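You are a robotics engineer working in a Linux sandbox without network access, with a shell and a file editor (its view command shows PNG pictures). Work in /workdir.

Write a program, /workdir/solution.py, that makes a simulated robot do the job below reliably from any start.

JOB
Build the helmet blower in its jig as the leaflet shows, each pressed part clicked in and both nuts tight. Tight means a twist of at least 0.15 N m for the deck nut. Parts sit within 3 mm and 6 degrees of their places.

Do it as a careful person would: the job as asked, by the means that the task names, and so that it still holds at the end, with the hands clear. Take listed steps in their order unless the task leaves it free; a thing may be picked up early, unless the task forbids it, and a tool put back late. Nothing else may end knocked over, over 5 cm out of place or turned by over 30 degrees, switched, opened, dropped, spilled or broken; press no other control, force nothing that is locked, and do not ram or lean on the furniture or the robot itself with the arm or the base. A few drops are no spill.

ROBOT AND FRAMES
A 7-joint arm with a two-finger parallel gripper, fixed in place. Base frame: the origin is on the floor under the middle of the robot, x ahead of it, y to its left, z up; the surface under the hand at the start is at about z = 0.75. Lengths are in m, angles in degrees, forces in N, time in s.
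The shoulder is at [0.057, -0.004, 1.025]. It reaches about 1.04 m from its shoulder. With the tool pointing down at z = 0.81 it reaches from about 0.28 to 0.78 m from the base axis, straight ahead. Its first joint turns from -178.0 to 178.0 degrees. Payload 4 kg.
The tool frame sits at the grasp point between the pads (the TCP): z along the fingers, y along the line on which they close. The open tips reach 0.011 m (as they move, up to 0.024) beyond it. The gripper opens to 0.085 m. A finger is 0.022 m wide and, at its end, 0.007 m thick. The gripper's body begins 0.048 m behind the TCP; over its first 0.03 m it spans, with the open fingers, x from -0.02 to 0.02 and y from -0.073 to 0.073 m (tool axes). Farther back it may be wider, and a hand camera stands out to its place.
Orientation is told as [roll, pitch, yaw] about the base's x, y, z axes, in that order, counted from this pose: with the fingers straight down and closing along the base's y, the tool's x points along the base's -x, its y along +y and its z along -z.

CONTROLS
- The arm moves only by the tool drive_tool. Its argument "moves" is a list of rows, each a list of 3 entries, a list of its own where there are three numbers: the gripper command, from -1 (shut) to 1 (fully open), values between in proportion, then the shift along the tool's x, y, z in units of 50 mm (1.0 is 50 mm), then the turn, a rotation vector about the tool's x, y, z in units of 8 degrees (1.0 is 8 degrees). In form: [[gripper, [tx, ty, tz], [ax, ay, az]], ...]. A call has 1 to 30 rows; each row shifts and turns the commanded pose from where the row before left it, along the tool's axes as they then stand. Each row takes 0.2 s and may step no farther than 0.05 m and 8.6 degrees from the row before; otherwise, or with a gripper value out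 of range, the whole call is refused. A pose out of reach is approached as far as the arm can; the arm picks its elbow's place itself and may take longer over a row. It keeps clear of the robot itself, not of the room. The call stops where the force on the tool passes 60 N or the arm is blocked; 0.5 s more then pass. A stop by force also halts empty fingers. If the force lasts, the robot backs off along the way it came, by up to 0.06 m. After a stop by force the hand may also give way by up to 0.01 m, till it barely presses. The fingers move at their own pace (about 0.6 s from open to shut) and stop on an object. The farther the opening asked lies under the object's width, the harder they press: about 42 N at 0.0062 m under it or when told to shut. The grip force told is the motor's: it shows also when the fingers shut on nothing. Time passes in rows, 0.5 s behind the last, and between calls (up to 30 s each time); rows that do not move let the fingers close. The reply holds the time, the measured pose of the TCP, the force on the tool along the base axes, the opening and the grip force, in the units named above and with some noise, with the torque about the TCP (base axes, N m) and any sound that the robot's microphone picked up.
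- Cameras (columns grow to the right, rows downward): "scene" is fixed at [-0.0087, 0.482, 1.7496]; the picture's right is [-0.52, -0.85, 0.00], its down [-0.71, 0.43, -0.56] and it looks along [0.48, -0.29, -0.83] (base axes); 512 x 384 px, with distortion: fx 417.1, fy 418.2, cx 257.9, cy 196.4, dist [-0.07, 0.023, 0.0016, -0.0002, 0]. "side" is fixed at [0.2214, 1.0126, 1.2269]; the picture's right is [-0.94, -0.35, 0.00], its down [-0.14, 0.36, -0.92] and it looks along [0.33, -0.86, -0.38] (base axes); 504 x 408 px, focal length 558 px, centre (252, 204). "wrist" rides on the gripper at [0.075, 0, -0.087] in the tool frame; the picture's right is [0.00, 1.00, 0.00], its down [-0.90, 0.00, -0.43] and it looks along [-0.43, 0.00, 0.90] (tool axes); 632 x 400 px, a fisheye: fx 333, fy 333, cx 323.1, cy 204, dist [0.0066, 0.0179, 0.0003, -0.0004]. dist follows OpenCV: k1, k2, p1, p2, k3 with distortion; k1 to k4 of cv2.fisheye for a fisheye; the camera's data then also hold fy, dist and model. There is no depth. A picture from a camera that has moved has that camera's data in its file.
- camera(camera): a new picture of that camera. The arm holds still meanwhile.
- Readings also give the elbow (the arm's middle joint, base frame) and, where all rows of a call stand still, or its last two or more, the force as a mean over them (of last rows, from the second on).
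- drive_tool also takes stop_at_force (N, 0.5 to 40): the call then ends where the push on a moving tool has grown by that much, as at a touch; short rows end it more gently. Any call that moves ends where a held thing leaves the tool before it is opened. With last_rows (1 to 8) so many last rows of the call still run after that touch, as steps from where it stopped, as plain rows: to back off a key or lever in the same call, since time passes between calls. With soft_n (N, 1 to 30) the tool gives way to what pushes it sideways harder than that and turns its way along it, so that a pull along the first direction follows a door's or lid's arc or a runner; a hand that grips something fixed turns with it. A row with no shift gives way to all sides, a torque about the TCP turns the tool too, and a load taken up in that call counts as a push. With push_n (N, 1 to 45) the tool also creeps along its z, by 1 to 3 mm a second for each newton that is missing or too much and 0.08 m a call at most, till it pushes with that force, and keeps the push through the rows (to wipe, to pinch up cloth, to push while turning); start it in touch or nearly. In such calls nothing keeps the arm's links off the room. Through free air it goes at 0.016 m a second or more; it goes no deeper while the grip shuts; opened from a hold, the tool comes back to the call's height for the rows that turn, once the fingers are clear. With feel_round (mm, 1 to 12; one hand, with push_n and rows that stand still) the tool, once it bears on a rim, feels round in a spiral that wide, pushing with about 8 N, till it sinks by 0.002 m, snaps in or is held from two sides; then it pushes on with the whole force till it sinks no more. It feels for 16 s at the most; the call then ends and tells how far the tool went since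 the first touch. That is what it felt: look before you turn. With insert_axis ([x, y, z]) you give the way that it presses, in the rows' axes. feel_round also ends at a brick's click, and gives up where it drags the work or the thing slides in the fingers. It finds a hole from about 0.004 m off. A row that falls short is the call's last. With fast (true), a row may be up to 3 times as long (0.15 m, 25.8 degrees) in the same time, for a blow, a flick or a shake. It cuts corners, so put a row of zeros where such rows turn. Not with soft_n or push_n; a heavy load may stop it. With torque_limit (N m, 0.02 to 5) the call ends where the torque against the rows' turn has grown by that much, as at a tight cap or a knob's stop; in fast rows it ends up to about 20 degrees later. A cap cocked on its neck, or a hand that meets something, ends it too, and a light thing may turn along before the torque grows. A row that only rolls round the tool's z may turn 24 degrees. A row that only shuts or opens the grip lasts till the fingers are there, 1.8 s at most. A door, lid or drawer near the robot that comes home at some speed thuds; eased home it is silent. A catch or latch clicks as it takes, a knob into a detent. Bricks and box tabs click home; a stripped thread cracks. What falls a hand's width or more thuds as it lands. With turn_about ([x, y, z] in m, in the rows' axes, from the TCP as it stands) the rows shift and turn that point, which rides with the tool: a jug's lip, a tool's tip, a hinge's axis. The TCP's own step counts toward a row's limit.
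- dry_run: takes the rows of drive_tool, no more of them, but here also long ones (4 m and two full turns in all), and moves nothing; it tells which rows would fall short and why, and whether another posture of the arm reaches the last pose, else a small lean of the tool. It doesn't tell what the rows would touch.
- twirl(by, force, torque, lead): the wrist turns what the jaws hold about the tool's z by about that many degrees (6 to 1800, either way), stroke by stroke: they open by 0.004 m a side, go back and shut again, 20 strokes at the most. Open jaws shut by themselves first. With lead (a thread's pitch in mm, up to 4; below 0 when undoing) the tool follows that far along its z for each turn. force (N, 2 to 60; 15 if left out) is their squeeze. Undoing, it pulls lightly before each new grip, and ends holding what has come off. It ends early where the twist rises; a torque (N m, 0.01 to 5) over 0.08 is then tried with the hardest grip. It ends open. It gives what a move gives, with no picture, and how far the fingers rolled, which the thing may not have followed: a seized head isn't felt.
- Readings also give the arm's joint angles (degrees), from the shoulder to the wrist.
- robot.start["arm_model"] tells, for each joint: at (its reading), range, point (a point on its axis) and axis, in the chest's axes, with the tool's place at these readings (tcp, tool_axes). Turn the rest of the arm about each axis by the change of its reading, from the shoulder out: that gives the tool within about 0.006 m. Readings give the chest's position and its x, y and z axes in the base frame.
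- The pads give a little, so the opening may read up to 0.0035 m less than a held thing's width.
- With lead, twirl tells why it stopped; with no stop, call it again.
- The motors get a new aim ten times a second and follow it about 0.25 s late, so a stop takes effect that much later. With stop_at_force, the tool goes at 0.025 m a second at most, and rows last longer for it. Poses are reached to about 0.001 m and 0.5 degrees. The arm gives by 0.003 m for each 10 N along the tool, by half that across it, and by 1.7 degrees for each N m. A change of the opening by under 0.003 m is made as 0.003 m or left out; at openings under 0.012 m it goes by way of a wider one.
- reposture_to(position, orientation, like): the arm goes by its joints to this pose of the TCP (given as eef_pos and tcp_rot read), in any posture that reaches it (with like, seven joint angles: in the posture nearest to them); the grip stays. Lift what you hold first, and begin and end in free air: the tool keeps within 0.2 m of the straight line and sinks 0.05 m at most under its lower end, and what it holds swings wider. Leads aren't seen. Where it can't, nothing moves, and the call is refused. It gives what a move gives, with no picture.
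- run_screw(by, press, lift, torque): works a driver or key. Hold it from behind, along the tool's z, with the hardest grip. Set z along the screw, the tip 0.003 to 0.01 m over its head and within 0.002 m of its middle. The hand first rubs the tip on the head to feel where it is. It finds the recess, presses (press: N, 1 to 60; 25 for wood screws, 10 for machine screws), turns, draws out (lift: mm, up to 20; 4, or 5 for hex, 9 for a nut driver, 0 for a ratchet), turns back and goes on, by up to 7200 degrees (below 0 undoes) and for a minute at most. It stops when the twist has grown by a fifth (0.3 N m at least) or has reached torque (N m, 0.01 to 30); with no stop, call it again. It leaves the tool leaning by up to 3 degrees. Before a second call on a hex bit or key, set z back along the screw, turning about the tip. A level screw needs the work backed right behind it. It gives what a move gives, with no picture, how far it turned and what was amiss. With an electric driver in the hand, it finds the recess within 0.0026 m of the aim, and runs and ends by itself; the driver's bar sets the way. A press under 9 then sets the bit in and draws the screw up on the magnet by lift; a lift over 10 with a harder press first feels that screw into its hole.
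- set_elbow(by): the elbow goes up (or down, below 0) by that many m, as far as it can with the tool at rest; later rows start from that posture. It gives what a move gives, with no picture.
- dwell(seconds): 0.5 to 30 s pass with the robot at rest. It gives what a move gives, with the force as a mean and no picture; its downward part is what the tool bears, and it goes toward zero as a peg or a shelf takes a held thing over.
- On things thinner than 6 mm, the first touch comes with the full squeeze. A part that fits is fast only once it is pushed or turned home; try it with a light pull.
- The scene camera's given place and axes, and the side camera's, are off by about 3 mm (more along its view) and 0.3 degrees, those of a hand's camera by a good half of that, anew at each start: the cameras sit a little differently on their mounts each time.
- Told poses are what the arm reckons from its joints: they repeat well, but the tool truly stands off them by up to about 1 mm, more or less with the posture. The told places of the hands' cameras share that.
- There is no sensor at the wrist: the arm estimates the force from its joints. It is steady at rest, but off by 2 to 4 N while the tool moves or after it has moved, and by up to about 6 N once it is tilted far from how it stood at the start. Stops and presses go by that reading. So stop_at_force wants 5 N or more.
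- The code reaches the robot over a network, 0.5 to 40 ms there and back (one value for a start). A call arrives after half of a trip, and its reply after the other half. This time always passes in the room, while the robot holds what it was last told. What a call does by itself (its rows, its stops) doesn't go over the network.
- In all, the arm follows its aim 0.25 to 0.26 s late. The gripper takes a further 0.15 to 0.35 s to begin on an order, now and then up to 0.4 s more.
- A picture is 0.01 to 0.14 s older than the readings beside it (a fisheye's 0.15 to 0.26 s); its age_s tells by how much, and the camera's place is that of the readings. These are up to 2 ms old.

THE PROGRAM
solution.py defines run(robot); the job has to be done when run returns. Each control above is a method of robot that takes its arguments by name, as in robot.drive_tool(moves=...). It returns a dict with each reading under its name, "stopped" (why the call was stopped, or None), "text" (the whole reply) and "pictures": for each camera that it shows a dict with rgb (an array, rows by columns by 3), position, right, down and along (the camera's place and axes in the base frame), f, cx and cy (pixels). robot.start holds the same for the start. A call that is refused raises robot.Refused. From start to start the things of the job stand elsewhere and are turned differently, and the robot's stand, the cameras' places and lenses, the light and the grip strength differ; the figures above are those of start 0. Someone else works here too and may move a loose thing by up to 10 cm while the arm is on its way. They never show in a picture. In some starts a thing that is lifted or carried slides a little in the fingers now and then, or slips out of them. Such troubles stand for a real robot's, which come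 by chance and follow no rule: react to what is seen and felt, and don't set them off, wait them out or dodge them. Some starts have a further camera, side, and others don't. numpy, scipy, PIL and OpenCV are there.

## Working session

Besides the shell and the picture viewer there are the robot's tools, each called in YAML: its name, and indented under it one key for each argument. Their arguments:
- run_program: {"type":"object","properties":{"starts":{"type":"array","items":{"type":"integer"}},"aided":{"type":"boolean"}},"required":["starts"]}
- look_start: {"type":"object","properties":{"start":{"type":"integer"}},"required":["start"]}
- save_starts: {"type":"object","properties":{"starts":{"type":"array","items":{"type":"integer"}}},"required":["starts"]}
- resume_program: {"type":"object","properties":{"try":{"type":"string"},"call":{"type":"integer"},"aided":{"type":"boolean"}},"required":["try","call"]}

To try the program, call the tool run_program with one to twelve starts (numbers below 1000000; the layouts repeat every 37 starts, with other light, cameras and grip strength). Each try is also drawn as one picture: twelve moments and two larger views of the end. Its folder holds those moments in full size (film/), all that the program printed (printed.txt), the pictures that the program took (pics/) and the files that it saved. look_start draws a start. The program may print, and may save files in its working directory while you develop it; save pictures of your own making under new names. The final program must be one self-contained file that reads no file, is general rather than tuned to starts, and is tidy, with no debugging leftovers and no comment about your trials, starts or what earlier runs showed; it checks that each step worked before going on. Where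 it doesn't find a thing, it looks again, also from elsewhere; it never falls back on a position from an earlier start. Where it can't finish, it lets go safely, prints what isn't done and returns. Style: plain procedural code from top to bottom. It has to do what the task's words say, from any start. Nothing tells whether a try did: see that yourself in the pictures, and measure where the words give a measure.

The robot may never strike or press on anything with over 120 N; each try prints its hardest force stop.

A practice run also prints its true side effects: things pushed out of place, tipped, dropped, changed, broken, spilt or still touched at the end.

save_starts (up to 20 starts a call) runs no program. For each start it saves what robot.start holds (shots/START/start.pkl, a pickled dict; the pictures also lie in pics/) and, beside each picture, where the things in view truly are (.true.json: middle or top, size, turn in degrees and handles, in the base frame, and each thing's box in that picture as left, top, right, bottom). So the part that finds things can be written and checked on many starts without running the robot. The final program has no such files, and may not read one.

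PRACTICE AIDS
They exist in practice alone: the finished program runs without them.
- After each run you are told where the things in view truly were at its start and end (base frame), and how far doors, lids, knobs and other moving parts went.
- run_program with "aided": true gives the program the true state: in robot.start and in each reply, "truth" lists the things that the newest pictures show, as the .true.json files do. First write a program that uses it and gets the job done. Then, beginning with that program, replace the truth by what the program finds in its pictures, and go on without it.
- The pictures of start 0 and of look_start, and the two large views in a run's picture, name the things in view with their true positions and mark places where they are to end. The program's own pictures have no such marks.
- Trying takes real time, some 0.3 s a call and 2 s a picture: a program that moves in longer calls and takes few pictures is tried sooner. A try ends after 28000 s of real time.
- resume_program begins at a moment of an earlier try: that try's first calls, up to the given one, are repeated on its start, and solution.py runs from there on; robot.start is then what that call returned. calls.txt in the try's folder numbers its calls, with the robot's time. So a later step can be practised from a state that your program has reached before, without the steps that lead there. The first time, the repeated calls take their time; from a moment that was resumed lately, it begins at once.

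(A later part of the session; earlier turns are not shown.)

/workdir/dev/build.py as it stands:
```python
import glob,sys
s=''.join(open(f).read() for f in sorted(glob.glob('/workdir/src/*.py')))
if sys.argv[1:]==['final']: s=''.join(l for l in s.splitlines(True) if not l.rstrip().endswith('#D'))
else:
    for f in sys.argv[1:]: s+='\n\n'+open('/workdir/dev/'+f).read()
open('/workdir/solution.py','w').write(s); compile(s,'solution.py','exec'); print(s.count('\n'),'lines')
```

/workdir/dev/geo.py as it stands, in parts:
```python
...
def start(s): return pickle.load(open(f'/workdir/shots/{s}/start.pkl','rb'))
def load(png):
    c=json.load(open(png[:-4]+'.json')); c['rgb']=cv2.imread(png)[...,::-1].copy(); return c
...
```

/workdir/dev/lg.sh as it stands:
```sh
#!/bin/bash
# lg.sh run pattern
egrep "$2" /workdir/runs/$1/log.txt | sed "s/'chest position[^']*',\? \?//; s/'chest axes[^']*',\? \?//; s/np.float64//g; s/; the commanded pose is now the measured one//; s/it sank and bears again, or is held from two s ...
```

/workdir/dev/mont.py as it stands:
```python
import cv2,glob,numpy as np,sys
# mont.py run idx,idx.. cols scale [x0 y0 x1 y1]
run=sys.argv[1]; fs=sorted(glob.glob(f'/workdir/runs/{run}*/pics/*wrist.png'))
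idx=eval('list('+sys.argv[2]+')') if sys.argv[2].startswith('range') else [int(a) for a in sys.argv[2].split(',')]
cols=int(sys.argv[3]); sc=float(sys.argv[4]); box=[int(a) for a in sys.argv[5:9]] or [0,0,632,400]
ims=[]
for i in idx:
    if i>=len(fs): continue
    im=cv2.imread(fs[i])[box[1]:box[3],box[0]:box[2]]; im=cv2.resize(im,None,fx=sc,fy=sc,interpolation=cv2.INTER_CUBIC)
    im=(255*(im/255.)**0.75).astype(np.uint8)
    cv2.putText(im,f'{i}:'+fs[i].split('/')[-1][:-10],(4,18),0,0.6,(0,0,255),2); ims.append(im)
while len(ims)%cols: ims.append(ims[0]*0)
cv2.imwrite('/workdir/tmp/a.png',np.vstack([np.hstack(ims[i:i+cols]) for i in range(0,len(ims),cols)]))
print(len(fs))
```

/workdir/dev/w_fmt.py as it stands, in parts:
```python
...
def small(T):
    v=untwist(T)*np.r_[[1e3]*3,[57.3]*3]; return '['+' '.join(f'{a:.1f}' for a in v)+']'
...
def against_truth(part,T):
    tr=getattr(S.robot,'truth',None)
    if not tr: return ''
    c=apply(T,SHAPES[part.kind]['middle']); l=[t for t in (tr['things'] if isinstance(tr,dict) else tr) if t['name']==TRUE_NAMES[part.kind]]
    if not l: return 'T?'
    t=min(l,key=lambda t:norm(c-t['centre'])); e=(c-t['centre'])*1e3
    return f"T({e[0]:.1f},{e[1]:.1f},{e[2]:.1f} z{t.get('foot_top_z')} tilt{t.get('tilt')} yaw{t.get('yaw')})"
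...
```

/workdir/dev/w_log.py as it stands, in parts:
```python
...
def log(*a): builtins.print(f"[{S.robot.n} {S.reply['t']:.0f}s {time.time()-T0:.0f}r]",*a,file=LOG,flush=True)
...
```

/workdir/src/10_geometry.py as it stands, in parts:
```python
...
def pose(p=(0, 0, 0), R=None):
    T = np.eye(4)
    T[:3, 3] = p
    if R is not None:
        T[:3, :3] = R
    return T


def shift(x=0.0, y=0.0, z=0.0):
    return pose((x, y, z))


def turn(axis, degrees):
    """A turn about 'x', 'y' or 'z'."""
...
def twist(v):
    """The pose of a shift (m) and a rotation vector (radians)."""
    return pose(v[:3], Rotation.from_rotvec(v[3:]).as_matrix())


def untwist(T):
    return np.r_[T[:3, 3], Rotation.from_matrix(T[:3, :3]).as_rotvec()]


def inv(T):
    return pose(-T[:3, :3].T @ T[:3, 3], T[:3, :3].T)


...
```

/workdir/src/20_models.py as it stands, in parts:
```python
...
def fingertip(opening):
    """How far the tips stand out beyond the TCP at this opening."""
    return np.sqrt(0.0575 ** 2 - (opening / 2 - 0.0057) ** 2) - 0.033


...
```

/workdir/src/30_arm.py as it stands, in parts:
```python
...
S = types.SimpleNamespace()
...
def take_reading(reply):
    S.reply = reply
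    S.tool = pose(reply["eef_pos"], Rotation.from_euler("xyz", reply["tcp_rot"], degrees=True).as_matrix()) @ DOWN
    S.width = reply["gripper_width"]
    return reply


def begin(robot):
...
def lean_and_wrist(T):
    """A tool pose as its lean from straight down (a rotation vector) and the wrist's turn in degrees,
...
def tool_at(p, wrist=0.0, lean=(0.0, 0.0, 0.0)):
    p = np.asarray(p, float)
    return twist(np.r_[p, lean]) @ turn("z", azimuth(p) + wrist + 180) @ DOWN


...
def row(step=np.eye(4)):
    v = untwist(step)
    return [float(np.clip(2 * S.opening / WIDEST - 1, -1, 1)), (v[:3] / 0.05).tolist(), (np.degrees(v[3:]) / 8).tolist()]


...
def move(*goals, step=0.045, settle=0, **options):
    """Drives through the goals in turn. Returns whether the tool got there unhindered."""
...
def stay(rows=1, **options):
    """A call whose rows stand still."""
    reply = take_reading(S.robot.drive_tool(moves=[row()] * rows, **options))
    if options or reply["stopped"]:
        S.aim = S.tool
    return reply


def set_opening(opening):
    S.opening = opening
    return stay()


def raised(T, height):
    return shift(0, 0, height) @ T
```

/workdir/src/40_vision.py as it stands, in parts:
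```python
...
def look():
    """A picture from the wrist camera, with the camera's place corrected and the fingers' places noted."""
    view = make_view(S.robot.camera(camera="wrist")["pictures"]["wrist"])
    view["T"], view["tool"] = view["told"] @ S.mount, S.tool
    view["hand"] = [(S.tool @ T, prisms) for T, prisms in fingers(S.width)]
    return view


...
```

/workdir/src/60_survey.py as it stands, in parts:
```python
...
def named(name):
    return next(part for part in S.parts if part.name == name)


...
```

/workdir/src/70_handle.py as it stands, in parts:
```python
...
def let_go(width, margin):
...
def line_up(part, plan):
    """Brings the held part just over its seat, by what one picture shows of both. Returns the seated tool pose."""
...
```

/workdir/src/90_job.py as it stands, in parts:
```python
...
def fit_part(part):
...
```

```bash
cd /workdir && ls start0/pics pics tmp runs | head -120; dev/lg.sh 009_start11 "pressed|set |twirl|lined|^\[.*\] T\(|END" 330
```

```text
pics:

runs:
003_start0
004_start16
005_start16
006_start0
006_start10
006_start23
006_start7
007_start10
007_start23
007_start7
008_start0
008_start1
008_start10
008_start11
008_start15
008_start19
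008_start22
008_start26
008_start29
008_start30
008_start32
008_start4
009_start11
009_start16

start0/pics:
000_scene.json
000_scene.png
000_side.json
000_side.png
000_wrist.json
000_wrist.png

tmp:
a.png
b.png
fix16.npy
m0.png
m12.png
m24.png
o1.txt
o2.txt
parts0.pkl
parts1.pkl
parts10.pkl
parts11.pkl
parts15.pkl
parts19.pkl
parts22.pkl
parts26.pkl
parts29.pkl
parts30.pkl
parts32.pkl
parts4.pkl
s0_scene.png
s0_side.png
s0_wrist.png
tab.py
[42 80s 146r] inspect motor [(0.42), (0.35)] (131.6,-61.8,14.7 yaw96.2 tilt89.7) moved [-0.2 -0.1 0.7 0.9 0.4 -0.0] T(-0.2,-1.4,0.8 z[0.756, 0.786] tilt90 yaw7.0)
[50 97s 181r] hold 0.62 [-0.6 0.5 0.5 0.0 -1.4 0.5] T(-1.8,-1.4,0.7 z[0.776, 0.806] tilt90 yaw90.0)
[52 102s 192r] hold 0.44 [0.4 -0.3 0.1 0.0 3.1 0.7] T(-0.3,-0.7,1.0 z[0.762, 0.805] tilt2 yaw149.0)
[61 116s 213r] inspect motor [(0.5)] (360.7,-170.4,-6.4 yaw150.0 tilt1.2) moved [-0.4 0.2 -1.0 -0.8 0.3 -0.0] T(0.2,0.0,0.3 z[0.75, 0.792] tilt0 yaw150.0)
[69 128s 233r] hold 0.6 [-0.9 -0.0 0.4 0.0 0.6 -0.0] T(-1.3,0.0,-0.5 z[0.77, 0.812] tilt0 yaw150.0)
[71 132s 242r] hold 0.63 [0.4 0.2 0.1 0.1 0.0 -0.0] T(-0.0,-0.7,-0.0 z[0.775, 0.818] tilt2 yaw150.0)
[72 134s 244r] lined [-0.8 0.2 -1.0 0.3 -0.0 -0.2] T(-0.2,-1.0,-0.2 z[0.771, 0.815] tilt2 yaw150.0)
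[73 144s 278r] pressed [-2.1 0.6 1.5 0.8 2.1 -0.6] [1.3, -1.8, 0.9] ['heard: snap', 'stopped in row 2: SANK'] T(0.0,-0.9,-0.7 z[0.76, 0.802] tilt0 yaw150.0)
[77 147s 284r] END motor T(1.6,-1.3,0.8 z[0.76, 0.802] tilt0 yaw150.0)
[81 154s 296r] inspect fan [(0.69)] (214.6,-41.6,0.3 yaw0.1 tilt0.2) moved [0.1 -0.2 0.2 -1.2 0.0 -0.2] T(0.0,0.3,1.1 z[0.756, 0.778] tilt0 yaw-90.0)
[89 170s 323r] hold 0.79 [-0.4 -0.3 0.1 0.4 -0.1 0.3] T(-0.5,-0.3,1.3 z[0.776, 0.799] tilt1 yaw-90.0)
[91 173s 333r] hold 0.73 [0.4 0.6 0.1 0.1 -0.2 0.0] T(-0.4,-0.2,1.0 z[0.807, 0.829] tilt0 yaw-45.0)
[92 174s 335r] lined [1.0 -0.1 0.0 -0.0 -0.1 -0.1] T(-0.0,-0.5,0.8 z[0.804, 0.826] tilt0 yaw-45.0)
[93 181s 359r] pressed [-0.2 0.4 -0.1 0.2 0.2 0.3] [1.2, -1.2, 4.5] ['heard: snap', 'stopped in row 2: SANK'] T(-0.1,-0.6,-0.1 z[0.791, 0.813] tilt0 yaw-47.0)
[97 183s 366r] END fan T(0.6,-0.3,-0.2 z[0.791, 0.813] tilt0 yaw-47.0)
[101 190s 379r] inspect right filter [(0.46)] (179.8,39.6,-0.4 yaw-0.1 tilt0.3) moved [0.8 -0.5 -0.6 -0.2 -0.3 -0.1] T(-0.6,-1.3,0.6 z[0.756, 0.804] tilt0 yaw-90.0)
[109 203s 406r] hold 0.59 [-0.1 -0.7 0.9 0.2 -0.7 0.2] T(0.5,0.8,-0.5 z[0.776, 0.824] tilt0 yaw-90.0)
[111 206s 414r] hold 0.61 [-0.5 -0.0 0.3 0.2 0.2 0.1] T(0.1,0.2,-1.0 z[0.779, 0.827] tilt0 yaw-90.0)
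[112 208s 416r] lined [0.3 0.3 0.2 0.1 -0.2 -0.0] T(0.5,1.1,-1.1 z[0.776, 0.824] tilt0 yaw-90.0)
[113 212s 435r] pressed [-2.8 -1.0 1.9 0.3 0.1 -0.1] [0.7, -0.8, 1.8] ['stopped in row 2: SANK'] T(0.9,1.0,-0.8 z[0.76, 0.808] tilt0 yaw-90.0)
[117 215s 442r] END right filter T(0.2,-1.3,1.0 z[0.76, 0.808] tilt0 yaw-90.0)
[121 223s 457r] inspect left filter [(0.38)] (117.7,22.5,0.0 yaw-2.4 tilt1.4) moved [0.9 0.3 -0.4 0.5 -0.7 -0.3] T(0.4,-1.5,1.1 z[0.756, 0.804] tilt0 yaw88.0)
[129 235s 482r] hold 0.54 [-1.1 -0.5 0.6 0.4 -1.2 0.2] T(0.7,-0.1,-0.2 z[0.777, 0.825] tilt1 yaw88.0)
[131 238s 490r] hold 0.55 [-0.3 -0.0 0.2 -0.1 0.3 -0.1] T(-0.1,0.3,-0.8 z[0.778, 0.827] tilt1 yaw91.0)
[132 239s 492r] lined [0.2 -0.1 -0.3 -0.1 0.2 0.0] T(0.4,0.6,-0.2 z[0.776, 0.825] tilt1 yaw91.0)
[133 244s 510r] pressed [-2.0 0.2 1.8 0.6 -0.0 0.1] [0.2, -1.8, 1.1] ['stopped in row 2: SANK'] T(0.3,-0.1,-0.4 z[0.76, 0.808] tilt0 yaw91.0)
[137 247s 518r] END left filter T(0.9,-1.3,1.1 z[0.76, 0.808] tilt0 yaw91.0)
[141 256s 533r] inspect timer [(0.67), (0.49), (0.58), (0.35)] (351.7,-75.2,10.6 yaw25.6 tilt90.2) moved [-0.0 0.5 0.6 0.2 0.2 0.2] T(-0.5,-0.7,1.4 z[0.756, 0.776] tilt90 yaw25.0)
[149 269s 559r] hold 0.74 [-0.3 -0.1 0.3 0.2 0.5 -0.2] T(0.2,-0.2,0.8 z[0.776, 0.796] tilt90 yaw25.0)
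[151 274s 570r] hold 0.72 [1.0 0.2 0.5 0.0 0.5 0.2] T(-0.8,-0.3,1.1 z[0.762, 0.831] tilt1 yaw60.0)
[160 287s 593r] inspect timer [(0.74), (0.4)] (360.8,-170.2,-5.7 yaw149.5 tilt0.1) moved [-0.5 0.1 -0.3 -0.1 0.1 -0.7] T(-0.3,-0.3,0.6 z[0.75, 0.819] tilt0 yaw60.0)
[168 300s 614r] hold 0.62 [0.1 -0.1 0.5 0.0 -0.3 0.2] T(-1.0,-0.4,1.0 z[0.771, 0.84] tilt0 yaw60.0)
[170 303s 624r] hold 0.56 [-0.4 0.8 0.4 0.1 0.1 0.1] T(-0.8,-1.2,0.4 z[0.773, 0.843] tilt0 yaw90.0)
[171 305s 628r] lined [-0.1 0.1 0.4 -0.1 -0.2 0.2] T(-0.7,-1.0,-0.1 z[0.77, 0.839] tilt0 yaw90.0)
[172 322s 693r] pressed [-1.1 -0.5 -2.7 -0.2 0.3 -0.0] [1.2, -2.6, 6.5] ['went: [-0.0005, 0.0003, -0.0025]', ] T(-0.7,-1.5,-0.0 z[0.763, 0.832] tilt1 yaw90.0)
[176 326s 702r] END timer T(3.4,-4.1,-2.5 z[0.763, 0.834] tilt6 yaw90.0)
[180 333s 714r] inspect cutout [(0.77)] (284.8,-44.0,0.1 yaw0.0 tilt0.7) moved [-0.1 0.2 0.2 0.3 0.4 0.6] T(0.2,-0.8,0.9 z[0.756, 0.784] tilt0 yaw-90.0)
[188 356s 756r] hold 0.43 [-0.2 0.0 -0.0 0.0 -0.6 -0.1] T(0.3,0.0,0.3 z[0.777, 0.805] tilt1 yaw-90.0)
[190 360s 765r] hold 0.32 [-0.6 0.0 0.2 0.0 1.3 -0.0] T(-0.3,-0.9,1.0 z[0.761, 0.79] tilt0 yaw-140.0)
[199 371s 780r] inspect cutout [(0.67)] (359.9,-170.2,-5.4 yaw-49.8 tilt0.5) moved [-0.0 -0.1 0.6 -0.4 0.4 -0.0] T(-0.2,-0.6,1.4 z[0.75, 0.778] tilt0 yaw-140.0)
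[207 382s 796r] hold 0.75 [-0.4 -0.1 0.3 0.2 0.1 -0.2] T(-1.0,-0.4,1.0 z[0.77, 0.798] tilt1 yaw-140.0)
[209 386s 805r] hold 0.66 [-0.1 0.3 0.2 -0.2 0.0 0.2] T(-0.5,-1.3,0.2 z[0.774, 0.802] tilt0 yaw-90.0)
[210 387s 807r] lined [0.4 0.6 -0.2 -0.3 0.0 -0.0] T(-0.5,-0.5,0.2 z[0.771, 0.799] tilt0 yaw-90.0)
[211 391s 817r] pressed [-1.1 -0.5 0.5 -0.2 -0.2 -0.1] [-1.0, -0.3, 3.2] ['heard: snap', 'stopped in row 2: SANK'] T(-1.1,-0.4,0.5 z[0.76, 0.788] tilt0 yaw-90.0)
[215 394s 823r] END cutout T(0.7,-1.1,0.9 z[0.76, 0.788] tilt0 yaw-90.0)
[219 400s 834r] inspect deck [(0.74), (0.72)] (-212.8,-0.5,0.1 yaw0.0 tilt0.1) moved [-0.2 0.1 -0.0 0.1 -0.1 -0.0] T(0.9,-1.5,1.7 z[0.756, 0.815] tilt0 yaw-90.0)
[227 411s 855r] hold 0.73 [0.0 0.3 -0.1 -0.2 -0.0 -0.3] T(0.5,-1.7,0.7 z[0.776, 0.835] tilt0 yaw-90.0)
[229 414s 864r] hold 0.73 [-0.3 -0.1 0.3 0.1 -0.1 -0.0] T(-0.4,-0.9,1.4 z[0.793, 0.852] tilt0 yaw-90.0)
[230 416s 868r] lined [-0.2 -0.0 -0.8 -0.1 -0.3 -0.1] T(0.4,-1.3,1.4 z[0.788, 0.853] tilt2 yaw-90.0)
[231 434s 926r] pressed [0.9 0.8 -8.9 -0.2 0.4 0.1] [0.9, 0.0, 7.3] ['went: [0.0001, -0.0011, -0.0007]', ] T(3.9,-1.2,-0.5 z[0.773, 0.854] tilt11 yaw-90.0)
[235 437s 933r] END deck T(3.6,-0.3,-9.4 z[0.773, 0.854] tilt11 yaw-90.0)
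[239 444s 941r] inspect right nut [(0.58)] (-334.4,-95.8,-5.9 yaw-0.0 tilt0.9) moved [0.2 -0.2 1.0 -1.3 -0.3 -0.0] T(1.3,-1.4,1.3 z[0.75, 0.762] tilt0 yaw179.0)
[247 455s 957r] hold 0.51 [-1.8 0.2 0.2 0.0 4.2 -0.0] T(1.0,-1.2,1.3 z[0.77, 0.782] tilt0 yaw179.0)
[249 459s 964r] hold 0.56 [-0.4 -0.3 0.3 0.2 1.0 -0.7] T(0.1,-1.5,0.5 z[0.832, 0.846] tilt5 yaw134.0)
[250 460s 966r] lined [-0.6 0.4 -0.1 -0.3 -0.0 0.1] T(-0.1,-0.7,0.2 z[0.829, 0.843] tilt6 yaw134.0)
[251 477s 1015r] set [-1.2 0.1 -9.6 0.1 -0.1 1.0] [2.5, 0.7, 6.4] ['went: [0.0003, -0.0001, -0.0014]', ] T(0.3,-0.6,0.7 z[0.827, 0.841] tilt6 yaw133.0)
[252 500s 1057r] twirl [-4.9 1.2 -9.3 -0.2 -0.5 0.7] [1.3, -1.4, 2.6] ['fingers rolled: 180.0', 'strokes: 2', 'stopped: the grip shut on nothing']
[253 500s 1059r] T(8.7,-4.7,10.8 z[0.818, 0.83] tilt0 yaw-11.0)
[257 502s 1064r] END right nut T(13.3,-6.3,1.1 z[0.818, 0.83] tilt0 yaw-11.0)
[261 511s 1077r] inspect left nut [(0.52)] (-436.8,-52.9,-0.5 yaw0.0 tilt0.9) moved [-0.1 -1.2 0.4 -1.2 2.0 -0.0] T(0.7,-1.4,0.7 z[0.756, 0.768] tilt0 yaw14.0)
[269 522s 1097r] hold 0.46 [0.4 0.6 0.2 0.1 -2.1 0.1] T(0.8,-1.5,-0.1 z[0.776, 0.789] tilt0 yaw16.0)
[271 528s 1110r] hold 0.53 [-1.5 -0.0 0.3 -0.0 5.8 0.0] T(-0.8,-1.2,0.2 z[0.833, 0.846] tilt1 yaw-119.0)
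[272 529s 1112r] lined [0.4 -0.4 -0.0 0.1 -0.1 0.0] T(-1.1,-0.8,0.1 z[0.829, 0.843] tilt5 yaw-119.0)
[273 546s 1180r] set [-1.6 0.8 -3.8 -0.1 -0.3 1.6] [0.7, -1.7, 9.7] ['went: [-0.0021, 0.0006, -0.0046]', ] T(-0.3,-1.4,-1.0 z[0.824, 0.836] tilt0 yaw-114.0)
[274 608s 1356r] twirl [-0.6 1.0 -1.8 -0.3 -1.0 170.4] [-0.5, 0.8, 1.4] ['fingers rolled: 890.0', 'strokes: 6']
[275 608s 1359r] T(0.8,-0.8,-0.0 z[0.821, 0.833] tilt0 yaw77.0)
[276 680s 1563r] twirl [-1.3 1.0 -1.7 -0.9 -0.8 171.0] [0.9, -0.7, 1.5] ['fingers rolled: 900.0', 'strokes: 6']
[277 680s 1565r] T(-0.8,-0.2,2.0 z[0.819, 0.831] tilt0 yaw-103.0)
[278 743s 1681r] twirl [-0.5 0.2 -5.2 0.1 -0.1 5.2] [1.6, -1.1, 3.3] ['fingers rolled: 361.0', 'strokes: 5', 'stopped: the grip shut on nothing']
[279 743s 1685r] T(-0.9,-1.7,6.3 z[0.818, 0.83] tilt0 yaw-119.0)
[283 746s 1692r] END left nut T(-0.2,-1.3,1.1 z[0.818, 0.83] tilt0 yaw-119.0)
[287 754s 1706r] inspect timer wheel [(0.64)] (434.7,-59.0,0.4 yaw-0.0 tilt1.5) moved [0.1 0.4 -0.1 -0.6 2.2 -0.0] T(-0.3,-0.9,1.1 z[0.756, 0.77] tilt0 yaw-123.0)
[295 766s 1730r] hold 0.71 [0.1 -0.0 -0.3 -0.0 0.6 0.0] T(-0.3,-1.1,1.1 z[0.776, 0.79] tilt0 yaw-123.0)
[297 770s 1741r] hold 0.71 [-0.1 0.7 -0.2 -0.0 0.3 0.0] T(0.6,-1.7,1.9 z[0.833, 0.848] tilt1 yaw-94.0)
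[298 771s 1743r] lined [0.1 0.1 0.3 0.0 0.4 0.1] T(-0.1,-0.8,1.4 z[0.83, 0.844] tilt1 yaw-94.0)
[299 789s 1814r] pressed [0.8 -3.0 0.3 -0.0 0.3 0.7] [-2.5, -2.4, 9.7] ['went: [-0.0002, 0.0034, -0.0001]', ] T(0.7,-1.7,1.4 z[0.818, 0.832] tilt0 yaw-94.0)
[303 792s 1821r] END timer wheel T(-0.6,-4.1,1.9 z[0.818, 0.832] tilt0 yaw-94.0)
[307 798s 1834r] inspect heater ring [(0.76)] (239.7,40.4,0.7 yaw-0.0 tilt0.1) moved [0.4 -0.1 0.9 0.5 -0.3 0.0] T(-0.1,-1.2,1.7 z[0.756, 0.786] tilt0 yaw-90.0)
[315 812s 1862r] hold 0.77 [0.0 -0.3 -0.0 0.3 -0.6 0.1] T(0.1,-0.5,1.7 z[0.776, 0.806] tilt0 yaw-90.0)
[317 815s 1871r] hold 0.74 [0.2 0.5 -0.3 0.0 0.6 0.0] T(0.0,-0.7,1.4 z[0.838, 0.868] tilt0 yaw-60.0)
[318 816s 1873r] lined [-0.0 -0.1 -0.4 0.1 0.3 0.2] T(0.3,-0.7,1.5 z[0.835, 0.865] tilt0 yaw-60.0)
[319 834s 1940r] pressed [0.5 2.1 -0.3 0.1 -0.4 -1.8] [0.6, 0.2, 11.2] ['went: [-0.001, -0.0021, -0.0002]', ] T(-0.1,-0.9,1.4 z[0.818, 0.848] tilt0 yaw-59.0)
[323 837s 1948r] END heater ring T(-0.4,1.7,1.1 z[0.818, 0.848] tilt0 yaw-59.0)
[327 846s 1958r] inspect duct [(0.54)] (303.5,-32.4,27.9 yaw92.2 tilt89.8) moved [7.2 0.6 0.1 0.3 -0.6 -0.0] T(-0.3,-1.1,1.0 z[0.749, 0.818] tilt90 yaw92.0)
[336 862s 1985r] hold 0.8 [0.7 0.5 0.5 -0.0 0.3 0.8] T(0.2,-0.5,-0.3 z[0.768, 0.839] tilt90 yaw93.0)
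[338 867s 1992r] hold 0.74 [-1.7 0.4 -0.3 0.0 -0.6 -0.1] T(-1.1,-1.7,1.5 z[0.763, 0.854] tilt0 yaw25.0)
[347 880s 2011r] inspect duct [(0.74)] (359.3,-168.8,-5.3 yaw9.8 tilt0.0) moved [-1.4 0.9 0.2 0.1 0.3 -0.0] T(0.2,-0.9,1.6 z[0.75, 0.84] tilt0 yaw25.0)
[355 890s 2024r] hold 0.73 [-0.2 -0.6 0.0 0.2 0.1 -0.0] T(0.5,-0.2,0.9 z[0.77, 0.86] tilt0 yaw25.0)
[357 895s 2032r] hold 0.67 [0.1 0.5 0.1 -0.1 -0.1 0.0] T(0.0,-1.5,0.9 z[0.838, 0.928] tilt0 yaw76.0)
[358 896s 2034r] lined [-0.0 -0.6 0.7 -0.2 -0.3 -0.1] T(0.8,-1.0,0.4 z[0.834, 0.925] tilt0 yaw76.0)
[359 902s 2053r] pressed [-0.3 -0.9 1.2 0.3 0.8 0.6] [0.4, 0.6, 1.6] ['heard: snap', 'stopped in row 2: SANK'] T(0.4,-0.5,-0.1 z[0.818, 0.908] tilt0 yaw75.0)
[363 905s 2058r] END duct T(-0.4,0.7,1.1 z[0.818, 0.908] tilt0 yaw75.0)
[367 912s 2069r] inspect guard [(0.58)] (397.6,0.1,0.5 yaw0.9 tilt0.3) moved [0.1 0.2 0.8 -0.2 0.1 -0.4] T(-0.0,-1.0,1.7 z[0.756, 0.792] tilt0 yaw-179.0)
[375 923s 2090r] hold 0.59 [-0.0 -0.2 0.1 0.1 -0.1 -0.4] T(-0.5,-1.5,1.8 z[0.776, 0.812] tilt0 yaw-179.0)
[377 928s 2100r] hold 0.47 [-0.3 0.6 0.1 0.1 -0.2 0.2] T(-0.4,-1.7,0.9 z[0.913, 0.95] tilt0 yaw-165.0)
[378 929s 2101r] lined [-0.7 -0.0 -0.3 -0.1 0.1 -0.2] T(0.8,-0.9,1.9 z[0.91, 0.947] tilt1 yaw-165.0)
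[379 947s 2161r] pressed [0.8 0.5 -1.1 0.3 0.0 -1.5] [-0.1, 3.4, 8.6] ['went: [0.0004, -0.0006, 0.0]', ] T(0.1,-1.7,0.7 z[0.901, 0.938] tilt0 yaw-164.0)
[383 950s 2169r] END guard T(-0.4,0.7,-0.4 z[0.902, 0.938] tilt0 yaw-164.0)
[387 958s 2181r] inspect prop 1 [(0.65)] (-334.3,6.5,-0.2 yaw-0.0 tilt0.3) moved [0.1 -0.5 0.3 -0.2 -0.2 -0.0] T(0.7,-1.8,1.5 z[0.756, 0.841] tilt0 yaw-90.0)
[395 969s 2201r] hold 0.68 [-0.8 1.2 0.2 1.0 0.9 -0.5] T(1.0,-1.3,0.5 z[0.776, 0.862] tilt1 yaw-90.0)
[397 974s 2211r] hold 0.71 [1.0 -0.7 0.1 -0.1 -0.1 0.0] T(-0.0,-1.5,0.1 z[0.832, 0.917] tilt1 yaw-165.0)
[398 976s 2214r] lined [-0.2 -0.2 0.1 -0.2 -0.1 0.1] T(-0.1,-0.8,0.4 z[0.829, 0.915] tilt1 yaw-165.0)
[399 993s 2291r] pressed [-1.5 1.8 0.8 0.6 0.6 0.7] [3.8, 0.3, 7.8] ['went: [-0.0027, -0.0011, -0.0014]', ] T(-0.0,-1.7,-1.3 z[0.819, 0.904] tilt1 yaw-163.0)
[403 996s 2300r] END prop 1 T(-0.8,0.5,-0.5 z[0.819, 0.904] tilt0 yaw-163.0)
[407 1005s 2313r] inspect prop 2 [(0.68)] (-390.0,6.9,-0.4 yaw-0.0 tilt0.2) moved [-0.7 -0.3 0.2 -0.0 0.2 -0.0] T(1.1,-1.3,1.3 z[0.756, 0.841] tilt0 yaw-90.0)
[415 1015s 2330r] hold 0.64 [-0.3 0.9 0.1 0.7 0.6 -0.2] T(1.7,-1.0,1.3 z[0.776, 0.861] tilt1 yaw-90.0)
[417 1018s 2340r] hold 0.6 [0.2 -0.0 0.1 0.1 -0.2 -0.0] T(0.4,-1.6,0.4 z[0.831, 0.916] tilt1 yaw-105.0)
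[418 1020s 2343r] lined [-0.2 -0.2 0.8 0.3 -0.1 0.1] T(1.0,-1.5,0.9 z[0.829, 0.914] tilt1 yaw-105.0)
[419 1038s 2418r] pressed [-2.2 1.7 1.6 0.4 0.7 0.8] [2.9, -0.2, 9.4] ['went: [-0.0025, -0.0018, -0.0019]', ] T(-0.3,-1.3,-1.8 z[0.819, 0.904] tilt2 yaw-103.0)
[423 1041s 2425r] END prop 2 T(-0.1,0.5,-0.4 z[0.819, 0.904] tilt0 yaw-103.0)
[427 1048s 2440r] inspect prop 3 [(0.68)] (-389.6,57.3,0.0 yaw-0.0 tilt0.3) moved [0.1 0.2 0.4 0.1 -0.3 -0.0] T(1.5,53.2,1.7 z[0.756, 0.841] tilt0 yaw-90.0)
[435 1058s 2459r] hold 0.66 [-0.4 0.5 0.1 0.6 0.4 -0.1] T(2.0,53.4,21.4 z[0.756, 0.841] tilt0 yaw-90.0)
[437 1063s 2470r] hold 0.61 [0.3 0.0 -0.2 0.2 -0.1 -0.0] T(-93.7,0.5,13.3 z[0.819, 0.904] tilt0 yaw-163.0)
[438 1065s 2472r] lined [0.6 0.4 0.2 0.1 -0.1 -0.2] T(-93.7,-1.1,10.4 z[0.819, 0.904] tilt0 yaw-163.0)
[439 1082s 2536r] pressed [-1.2 0.5 1.2 -0.4 0.3 0.4] [-0.3, -2.9, 8.7] ['went: [-0.0021, 0.0004, -0.0022]', ] T(-95.3,-1.3,-1.6 z[0.819, 0.904] tilt0 yaw-163.0)
[443 1086s 2543r] END prop 3 T(-94.7,0.9,-0.5 z[0.819, 0.904] tilt0 yaw-163.0)
[447 1093s 2555r] inspect prop 4 [(0.67)] (-334.6,57.0,-0.1 yaw-0.0 tilt0.3) moved [0.5 -0.3 0.0 -0.2 -0.6 -0.0] T(1.1,-1.8,1.6 z[0.756, 0.841] tilt0 yaw-90.0)
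[455 1104s 2575r] hold 0.64 [-0.6 1.2 0.2 0.4 0.9 -0.2] T(1.6,-1.7,0.2 z[0.776, 0.861] tilt1 yaw-90.0)
[457 1108s 2581r] hold 0.62 [0.7 -0.5 -0.1 -0.3 -0.0 0.2] T(0.3,-1.9,1.0 z[0.833, 0.918] tilt1 yaw-135.0)
[458 1109s 2583r] lined [-0.0 -0.1 -0.1 -0.2 0.2 0.1] T(0.3,-2.0,1.0 z[0.83, 0.915] tilt1 yaw-135.0)
[459 1127s 2641r] pressed [1.8 1.5 1.8 0.4 0.2 -0.8] [1.1, 1.4, 9.5] ['went: [0.0012, -0.0018, -0.0022]', ] T(1.1,-2.0,-1.9 z[0.819, 0.904] tilt2 yaw-133.0)
[463 1130s 2648r] END prop 4 T(-0.1,0.9,-0.4 z[0.819, 0.904] tilt0 yaw-135.0)
```

```bash
cd /workdir && for r in 003_start0 004_start16 005_start16 006_start0 007_start7; do echo $r; ls runs/$r/pics | grep png | tr '\n' ' '; echo; done; sed -n '271,280p' runs/009_start11/calls_full.txt | cut -c1-600
```

```text
003_start0
000_scene.png 000_side.png 000_wrist.png 003_wrist.png 006_wrist.png 008_wrist.png 010_wrist.png 012_wrist.png 014_wrist.png 017_wrist.png 019_wrist.png 021_wrist.png 
004_start16
000_scene.png 000_side.png 000_wrist.png 004_wrist.png 008_wrist.png 012_wrist.png 015_wrist.png 019_wrist.png 022_wrist.png 026_wrist.png 030_wrist.png 034_wrist.png 037_wrist.png 041_wrist.png 044_wrist.png 048_wrist.png 051_wrist.png 055_wrist.png 058_wrist.png 062_wrist.png 065_wrist.png 069_wrist.png 075_wrist.png 079_wrist.png 082_wrist.png 085_wrist.png 089_wrist.png 092_wrist.png 
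005_start16
000_scene.png 000_side.png 000_wrist.png 045_wrist.png 049_wrist.png 052_wrist.png 056_wrist.png 059_wrist.png 063_wrist.png 066_wrist.png 070_wrist.png 073_wrist.png 077_wrist.png 081_wrist.png 083_wrist.png 085_wrist.png 087_wrist.png 089_wrist.png 092_wrist.png 
006_start0
000_scene.png 000_side.png 000_wrist.png 005_wrist.png 
007_start7
000_scene.png 000_side.png 000_wrist.png 005_wrist.png 007_wrist.png 010_wrist.png 012_wrist.png 014_wrist.png 017_wrist.png 020_wrist.png 022_wrist.png 025_wrist.png 027_wrist.png 030_wrist.png 032_wrist.png 
271 camera {'camera': 'wrist'}  | taken
272 drive_tool {'moves': 3} 528.8 [0.5243, -0.0304, 0.8603] [0.0, -3.8, 134.7] [0.2, 0.1, 1.9] [-0.01, 0.08, 0.03] 0.0212 36.2 [-5.9, 34.7, -0.6, 95.1, -2.6, 53.1, -38.2] | mean force: [0.15, 0.07, 2.08]
273 drive_tool {'moves': 2, 'push_n': 6, 'feel_round': 2, 'insert_axis': [0.06627390040000014, -0.0, 0.9978014682920502]} 546.1 [0.5222, -0.03, 0.8532] [0.3, -4.0, 133.1] [0.7, -1.7, 9.7] [0.27, 0.16, 0.16] 0.0204 34.3 [-5.2, 35.3, 0.5, 95.7, -3.4, 52.3, -39.1] | mean force: [1.65, -0.24, 7.32] ; the tool went since the first touch: [-0.0021, 0.0006, -0.0046]
274 twirl {'by': 1080, 'lead': 1.0, 'torque': 0.22, 'force': 20} 607.5 [0.5227, -0.0307, 0.8511] [1.2, 3.8, -35.6] [-0.5, 0.8, 1.4] [-0.14, -0.05, 0.06] 0.0316 0.1 [26.3, 44.1, 53.3, 97.6, -41.3, 63.4, -174.3] | mean force: [-0.54, 0.5, 1.43] ; fingers rolled: 890.0 ; strokes: 6
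275 camera {'camera': 'wrist'}  | taken
276 twirl {'by': 1080, 'lead': 1.0, 'torque': 0.22, 'force': 20} 679.5 [0.5222, -0.0302, 0.8511] [1.1, 4.2, -36.2] [0.9, -0.7, 1.5] [0.1, 0.1, 0.02] 0.0316 0.1 [27.2, 45.2, 55.5, 97.4, -42.9, 64.9, -173.5] | mean force: [0.9, -1.08, 1.39] ; fingers rolled: 900.0 ; strokes: 6
277 camera {'camera': 'wrist'}  | taken
278 twirl {'by': 1080, 'lead': 1.0, 'torque': 0.22, 'force': 20} 743.1 [0.5235, -0.0304, 0.8545] [0.3, -3.8, 129.5] [1.6, -1.1, 3.3] [0.15, 0.02, 0.12] 0.0 29.4 [2.5, 35.2, 12.4, 96.1, -11.9, 52.9, -35.1] | mean force: [1.49, -1.0, 3.08] ; fingers rolled: 361.0 ; strokes: 5 ; stopped: the grip shut on nothing
279 camera {'camera': 'wrist'}  | taken
280 drive_tool {'moves': 1} 744.2 [0.523, -0.0299, 0.854] [0.3, -3.8, 129.5] [0.3, -0.5, 1.3] [0.14, 0.01, -0.14] 0.032 0.1 [2.6, 35.2, 12.4, 96.2, -11.9, 52.8, -35.2] | mean force: [0.32, -0.89, 2.62]
```

```bash
cd /workdir && python3 dev/mont.py 003_start0 "range(0,12)" 4 0.6
```

```text
10
```

View /workdir/tmp/a.png

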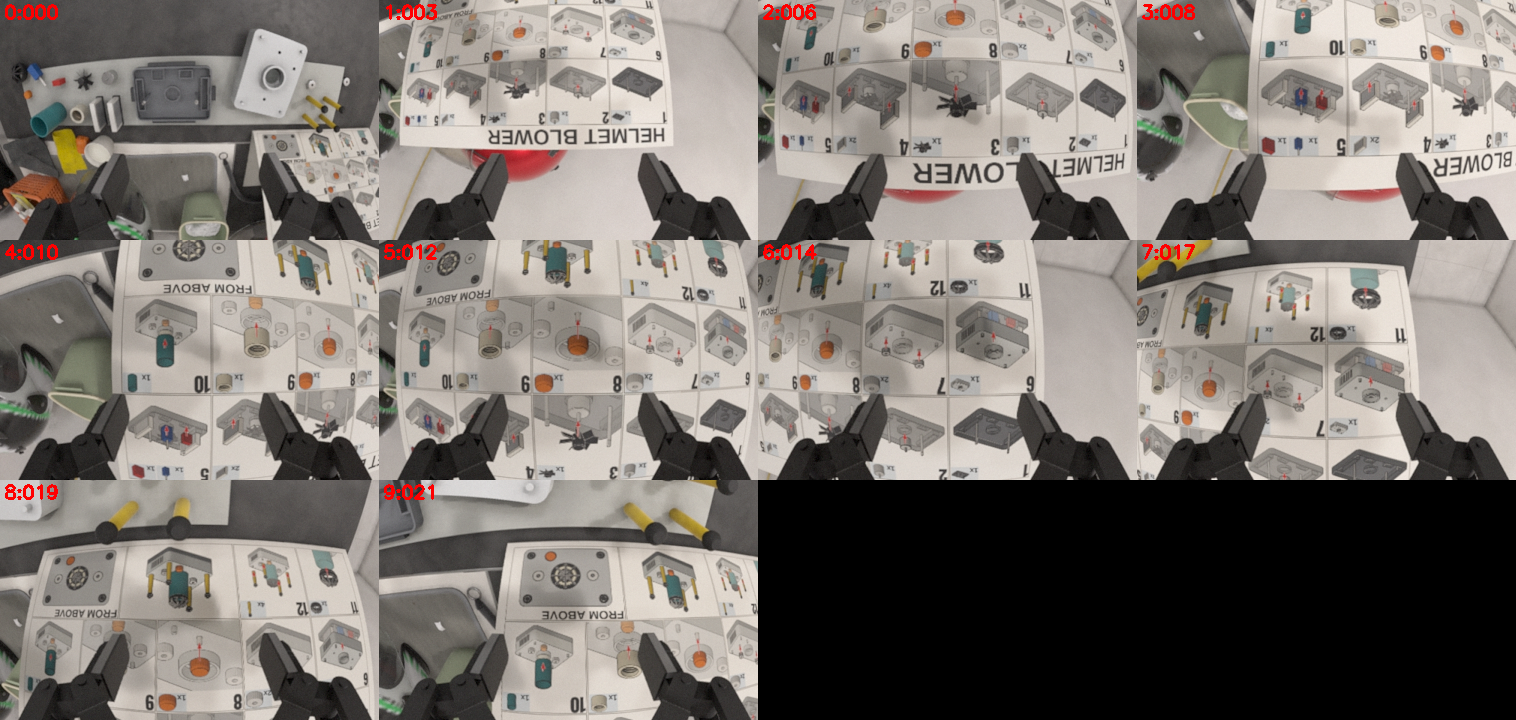

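```bash
cd /workdir && python3 -c "
import cv2,numpy as np
ims=[]
for n in ('008','012','021','014'):
    im=cv2.imread(f'runs/003_start0/pics/{n}_wrist.png')[::-1,::-1]
    ims.append(cv2.resize(im,None,fx=1.5,fy=1.5,interpolation=cv2.INTER_CUBIC))
cv2.imwrite('tmp/a.png',np.vstack([np.hstack(ims[:2]),np.hstack(ims[2:])]))
"
```

```text
(no output)
```

View /workdir/tmp/a.png

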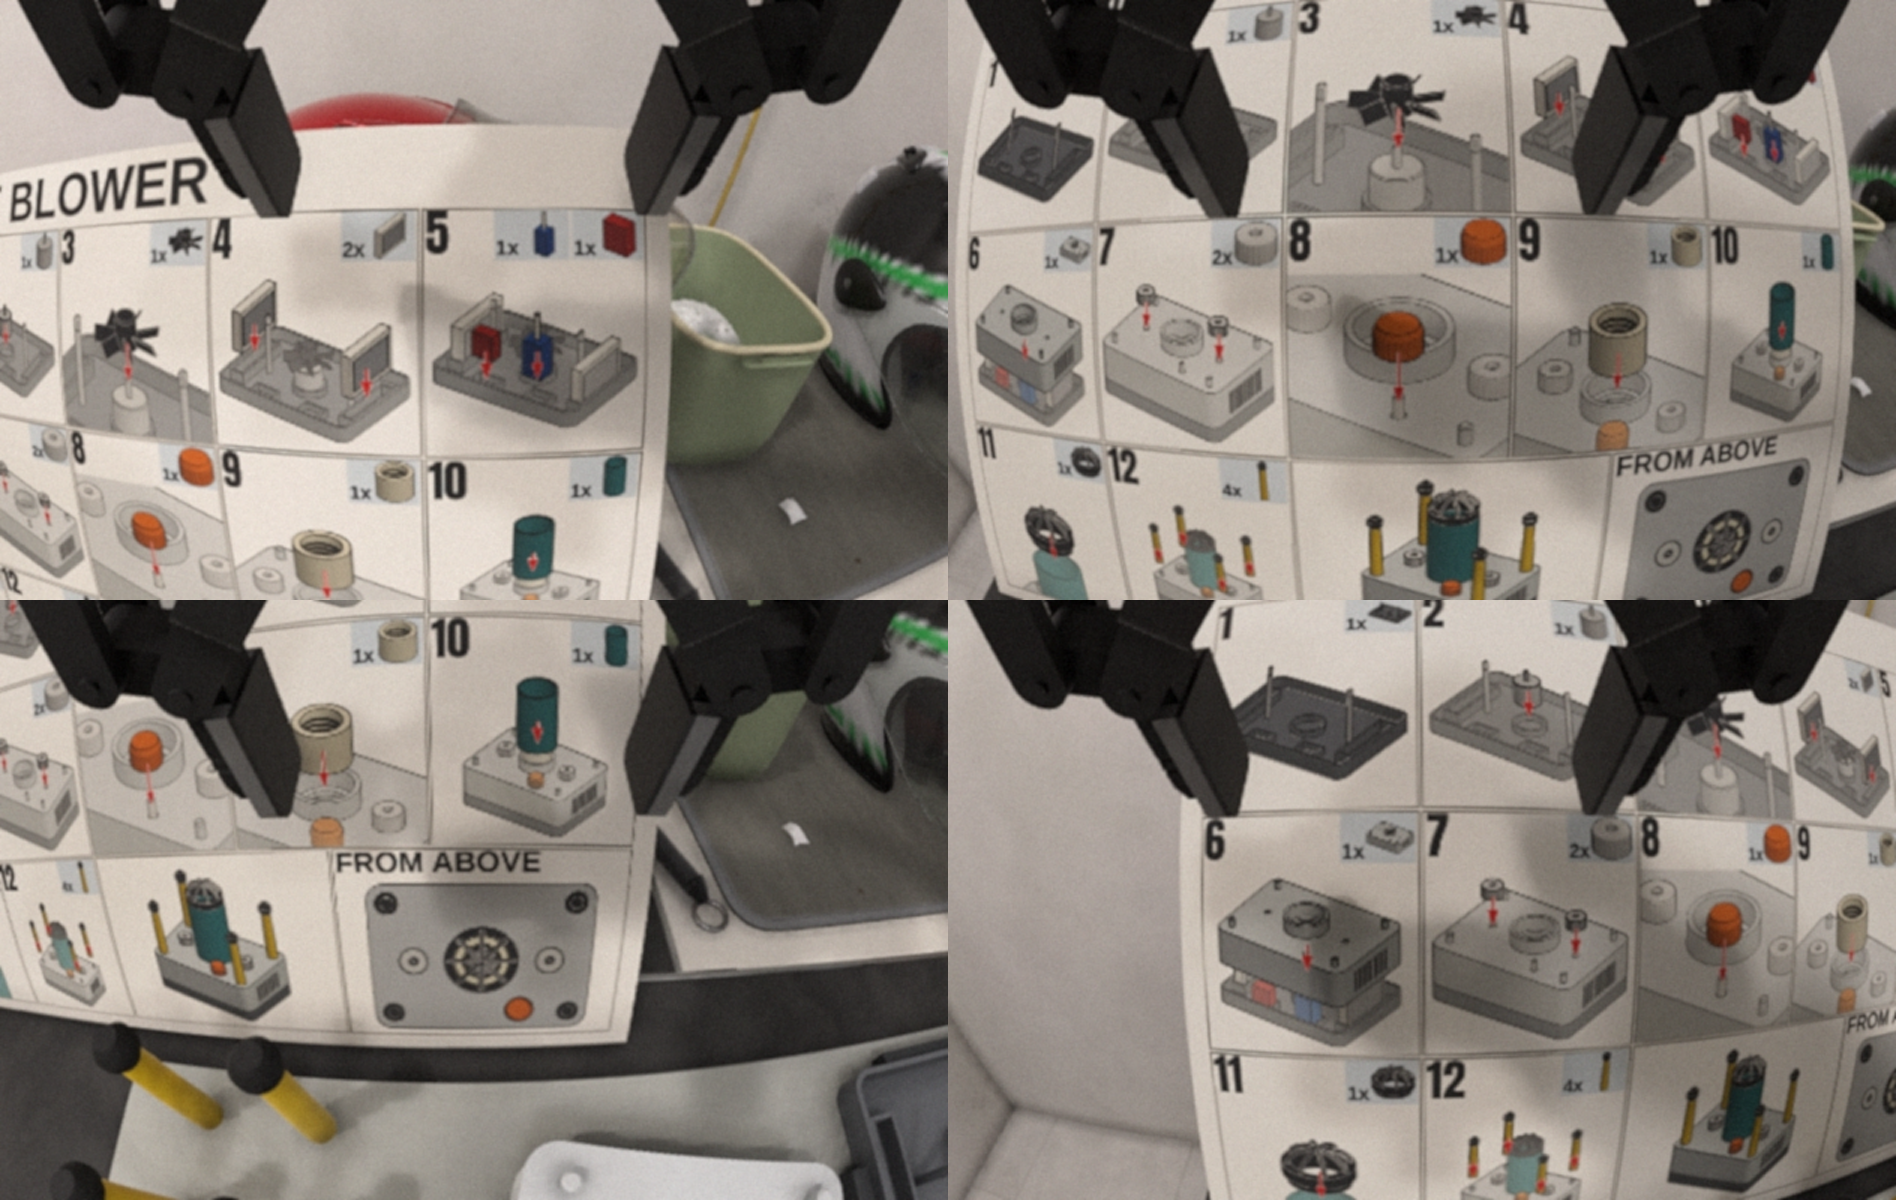

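```bash
cd /workdir
cat > dev/x_press.py <<'E'
# experiment: force-depth profiles
RESUME=('009_start11',160)
def heard(r): return [l for l in r['text'].split('\n') if l.startswith('heard')]
def profile(part,goal,top,most=36,stp=0.0015):
    h=top
    while h>-0.013:
        h-=stp
        move(raised(goal,h),settle=2)
        S.aim=raised(goal,h) if not S.reply['stopped'] else S.aim
        r=S.reply
        log('  h',round(h*1e3,1),small(inv(goal)@S.tool),r['ft_force'],r['wrist_torque'],heard(r),round(S.width*1e3,1),against_truth(part,S.tool@S.hold))
        if r['ft_force'][2]>most or (heard(r) and r['ft_force'][2]>0 and h<-0.002): break
def rawmove(goal,n=1,settle=2,**o):
    d=inv(S.aim)@goal; v=untwist(d)/n
    r=take_reading(S.robot.drive_tool(moves=[row(twist(v))]*n+[row()]*settle,**o)); S.aim=goal if not r['stopped'] else S.tool
    return r
def profile(part,goal,top,most=36,stp=0.0015,low=-0.013):
    h=top; got=False
    while h>low:
        h-=stp
        r=rawmove(raised(goal,h)); got=got or bool(heard(r))
        log('  h',round(h*1e3,1),small(inv(goal)@S.tool),r['ft_force'],r['wrist_torque'],heard(r),round(S.width*1e3,1),against_truth(part,S.tool@S.hold))
        if r['ft_force'][2]>most or (got and h<-0.002): break
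        if r['ft_force'][2]>9 and S.tool[2,3]-goal[2,3]>part.depth-0.003 and part.kind!='deck':
            r=stay(2,push_n=10,feel_round=3,insert_axis=(-S.tool[2,:3]).tolist()); got=got or bool(heard(r))
            log('  feel',small(inv(goal)@S.tool),r['text'].split('\n')[-3:],against_truth(part,S.tool@S.hold))
            goal=shift(*(S.tool[:2,3]-goal[:2,3]))@goal; h=S.tool[2,3]-goal[2,3]-0.002
    rawmove(S.tool)
def press_in(part, plan):
    goal = line_up(part, plan)
    profile(part,goal,part.depth+0.002,most=14 if part.kind=='deck' else 36)
    look()
    let_go(plan.width, plan.end_margin)
    part.T, part.fixed = plan.P, True
def roll(by,sink,**o):
    n=int(np.ceil(abs(by)/23.5))
    r=take_reading(S.robot.drive_tool(moves=[row(turn('z',by/n))]*n,**o))
    S.aim=S.tool if r['stopped'] else S.aim@turn('z',by)
    return r
def screw_on(part, plan):
    goal = line_up(part, plan)
    profile(part,goal,part.depth+0.002,most=7,stp=0.001,low=0.003)
    axis=(S.tool@S.hold)[:3,3]
    seat=plan.P[:3,3]
    def tr(): return against_truth(part,pose(seat))
    set_opening(0.032); stay(); log('open',tr())
    tip=fingertip(0.022)
    for k in range(11):
        z=max(0.0035,0.009-0.0008*k)
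        at=np.r_[axis[:2],seat[2]+z+tip]
        if k==0: move(tool_at(at,140),settle=1)
        else:
            w=lean_and_wrist(S.aim)[1]; roll(w-140,0); move(tool_at(at,140),settle=1)
        set_opening(0.013 if k>5 else 0.0185); stay(2); r=S.reply
        log('shut',k,round(S.width*1e3,1),r['grip_force'],r['ft_force'],r['wrist_torque'],r['joint angles'],small(inv(tool_at(at,140))@S.tool),tr())
        for j in range(4):
            r=roll(70,0,torque_limit=0.2); log('  roll',round(lean_and_wrist(S.tool)[1]),r['ft_force'],r['wrist_torque'],r['stopped'],heard(r),tr())
            if r['stopped']: break
        if r['stopped']:
            for j in range(14):
                r=rawmove(S.aim@turn('z',5)); log('  tighten',round(lean_and_wrist(S.tool)[1],1),r['ft_force'],r['wrist_torque'],r['stopped'],heard(r),round(S.width*1e3,1),tr())
                if heard(r) or (part.name=='left nut' and abs(r['wrist_torque'][2])>0.35): break
            if abs(r['wrist_torque'][2])>0.25 or heard(r): break
        set_opening(0.032); stay()
    look()
    S.hold=inv(S.tool)@plan.P
    let_go(plan.width, plan.end_margin)
    part.T, part.fixed = plan.P, True
def run(robot):
    l=next(l for l in pickle.load(open(f'/workdir/runs/{RESUME[0]}/looks.pkl','rb')) if l['call']==RESUME[1])
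    st=robot.start; robot.start=pickle.load(open(f"/workdir/shots/{RESUME[0].split('start')[1]}/start.pkl",'rb')); begin(robot); take_reading(st); S.aim=S.tool; S.opening=S.width+0.0003
    S.mount,S.jig=l['mount'],l['jig']; S.parts=[types.SimpleNamespace(**p) for p in l['parts']]
    named('timer wheel').seat=shift(0.030,-0.044,0.044); named('timer wheel').depth=0.011
    for part in S.parts[1:]:
        if part.name in ('duct',) and part.fixed: continue
        if part.name=='prop 3': break
        if not part.fixed:
            fit_part(part); look(); log("END", part.name, against_truth(part, part.T))
E
python3 dev/build.py w_fmt.py x_press.py w_log.py; sed -n 155,162p runs/009_start11/calls.txt | cut -c1-150
```

```text
1525 lines
155 277.9 s drive_tool
156 279.4 s drive_tool
157 283.1 s drive_tool
158 283.1 s camera
159 287.4 s drive_tool
160 287.4 s camera
161 292.6 s drive_tool
162 292.6 s camera
```

resume_program:
  try: "009_start11"
  call: 160
  aided: true

```text
start 11: the program ran to its end; ended at 658 s after 272 calls; force stops 0; side effects: none; picture: runs/010_start11/film.png
truly, at the start (base frame, m): air filter middle [0.544, -0.197, 0.78], turned 88.0 degrees; air filter middle [0.562, -0.26, 0.78], turned -90.0 degrees; blower deck middle [0.522, 0.133, 0.785], turned -90.0 degrees; heater ring middle [0.562, -0.32, 0.771], turned -90.0 degrees; fan motor middle [0.481, -0.209, 0.771], turned 7.0 degrees; fan middle [0.48, -0.296, 0.767], turned -90.0 degrees; thermal cutout middle [0.477, -0.365, 0.77], turned -90.0 degrees; timer middle [0.461, -0.463, 0.766], turned 25.0 degrees; deck nut middle [0.427, 0.255, 0.756], turned 179.0 degrees; deck nut middle [0.471, 0.357, 0.762], turned 14.0 degrees; air duct middle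 [0.534, -0.389, 0.784], turned 173.0 degrees; nozzle guard middle [0.521, -0.478, 0.774], turned -179.0 degrees; timer wheel middle [0.462, -0.515, 0.763], turned -123.0 degrees; liner prop middle [0.53, 0.255, 0.798], turned -90.0 degrees; liner prop middle [0.58, 0.255, 0.798], turned -90.0 degrees; liner prop middle [0.53, 0.31, 0.798], turned -90.0 degrees
truly, at the end (base frame, m): air filter middle [0.521, -0.009, 0.784], turned 90.0 degrees; air filter middle [0.522, -0.151, 0.784], turned -90.0 degrees; blower deck middle [0.521, -0.08, 0.803], turned -90.0 degrees; heater ring middle [0.562, -0.32, 0.771], turned -90.0 degrees; fan motor middle [0.522, -0.081, 0.781], turned 150.0 degrees; fan middle [0.522, -0.081, 0.802], turned -46.0 degrees; thermal cutout middle [0.478, -0.051, 0.774], turned -90.0 degrees; timer middle [0.478, -0.111, 0.794], turned 90.0 degrees; deck nut middle [0.522, -0.133, 0.825], turned 176.0 degrees; deck nut middle [0.471, 0.357, 0.762], turned 14.0 degrees; air duct middle [0.534, -0.385, 0.785], turned 92.0 degrees; nozzle guard middle [0.521, -0.478, 0.774], turned -179.0 degrees; timer wheel middle [0.462, -0.515, 0.763], turned -123.0 degrees; liner prop middle [0.53, 0.255, 0.798], turned -90.0 degrees; liner prop middle [0.58, 0.255, 0.798], turned -90.0 degrees; liner prop middle [0.53, 0.31, 0.798], turned -90.0 degrees
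6, in inspect
    views = close_views(apply(part.T, model["middle"]), model["reach"], [part.name])
  File "solution.py", line 1217, in close_views
    travel(goal)
    ~~~~~~^^^^^^
  File "solution.py", line 966, in travel
    raise Trouble("the arm did not get where it was sent: " + str(S.reply["stopped"] or "out of reach"))
<run_path>.Trouble: the arm did not get where it was sent: out of reach
```

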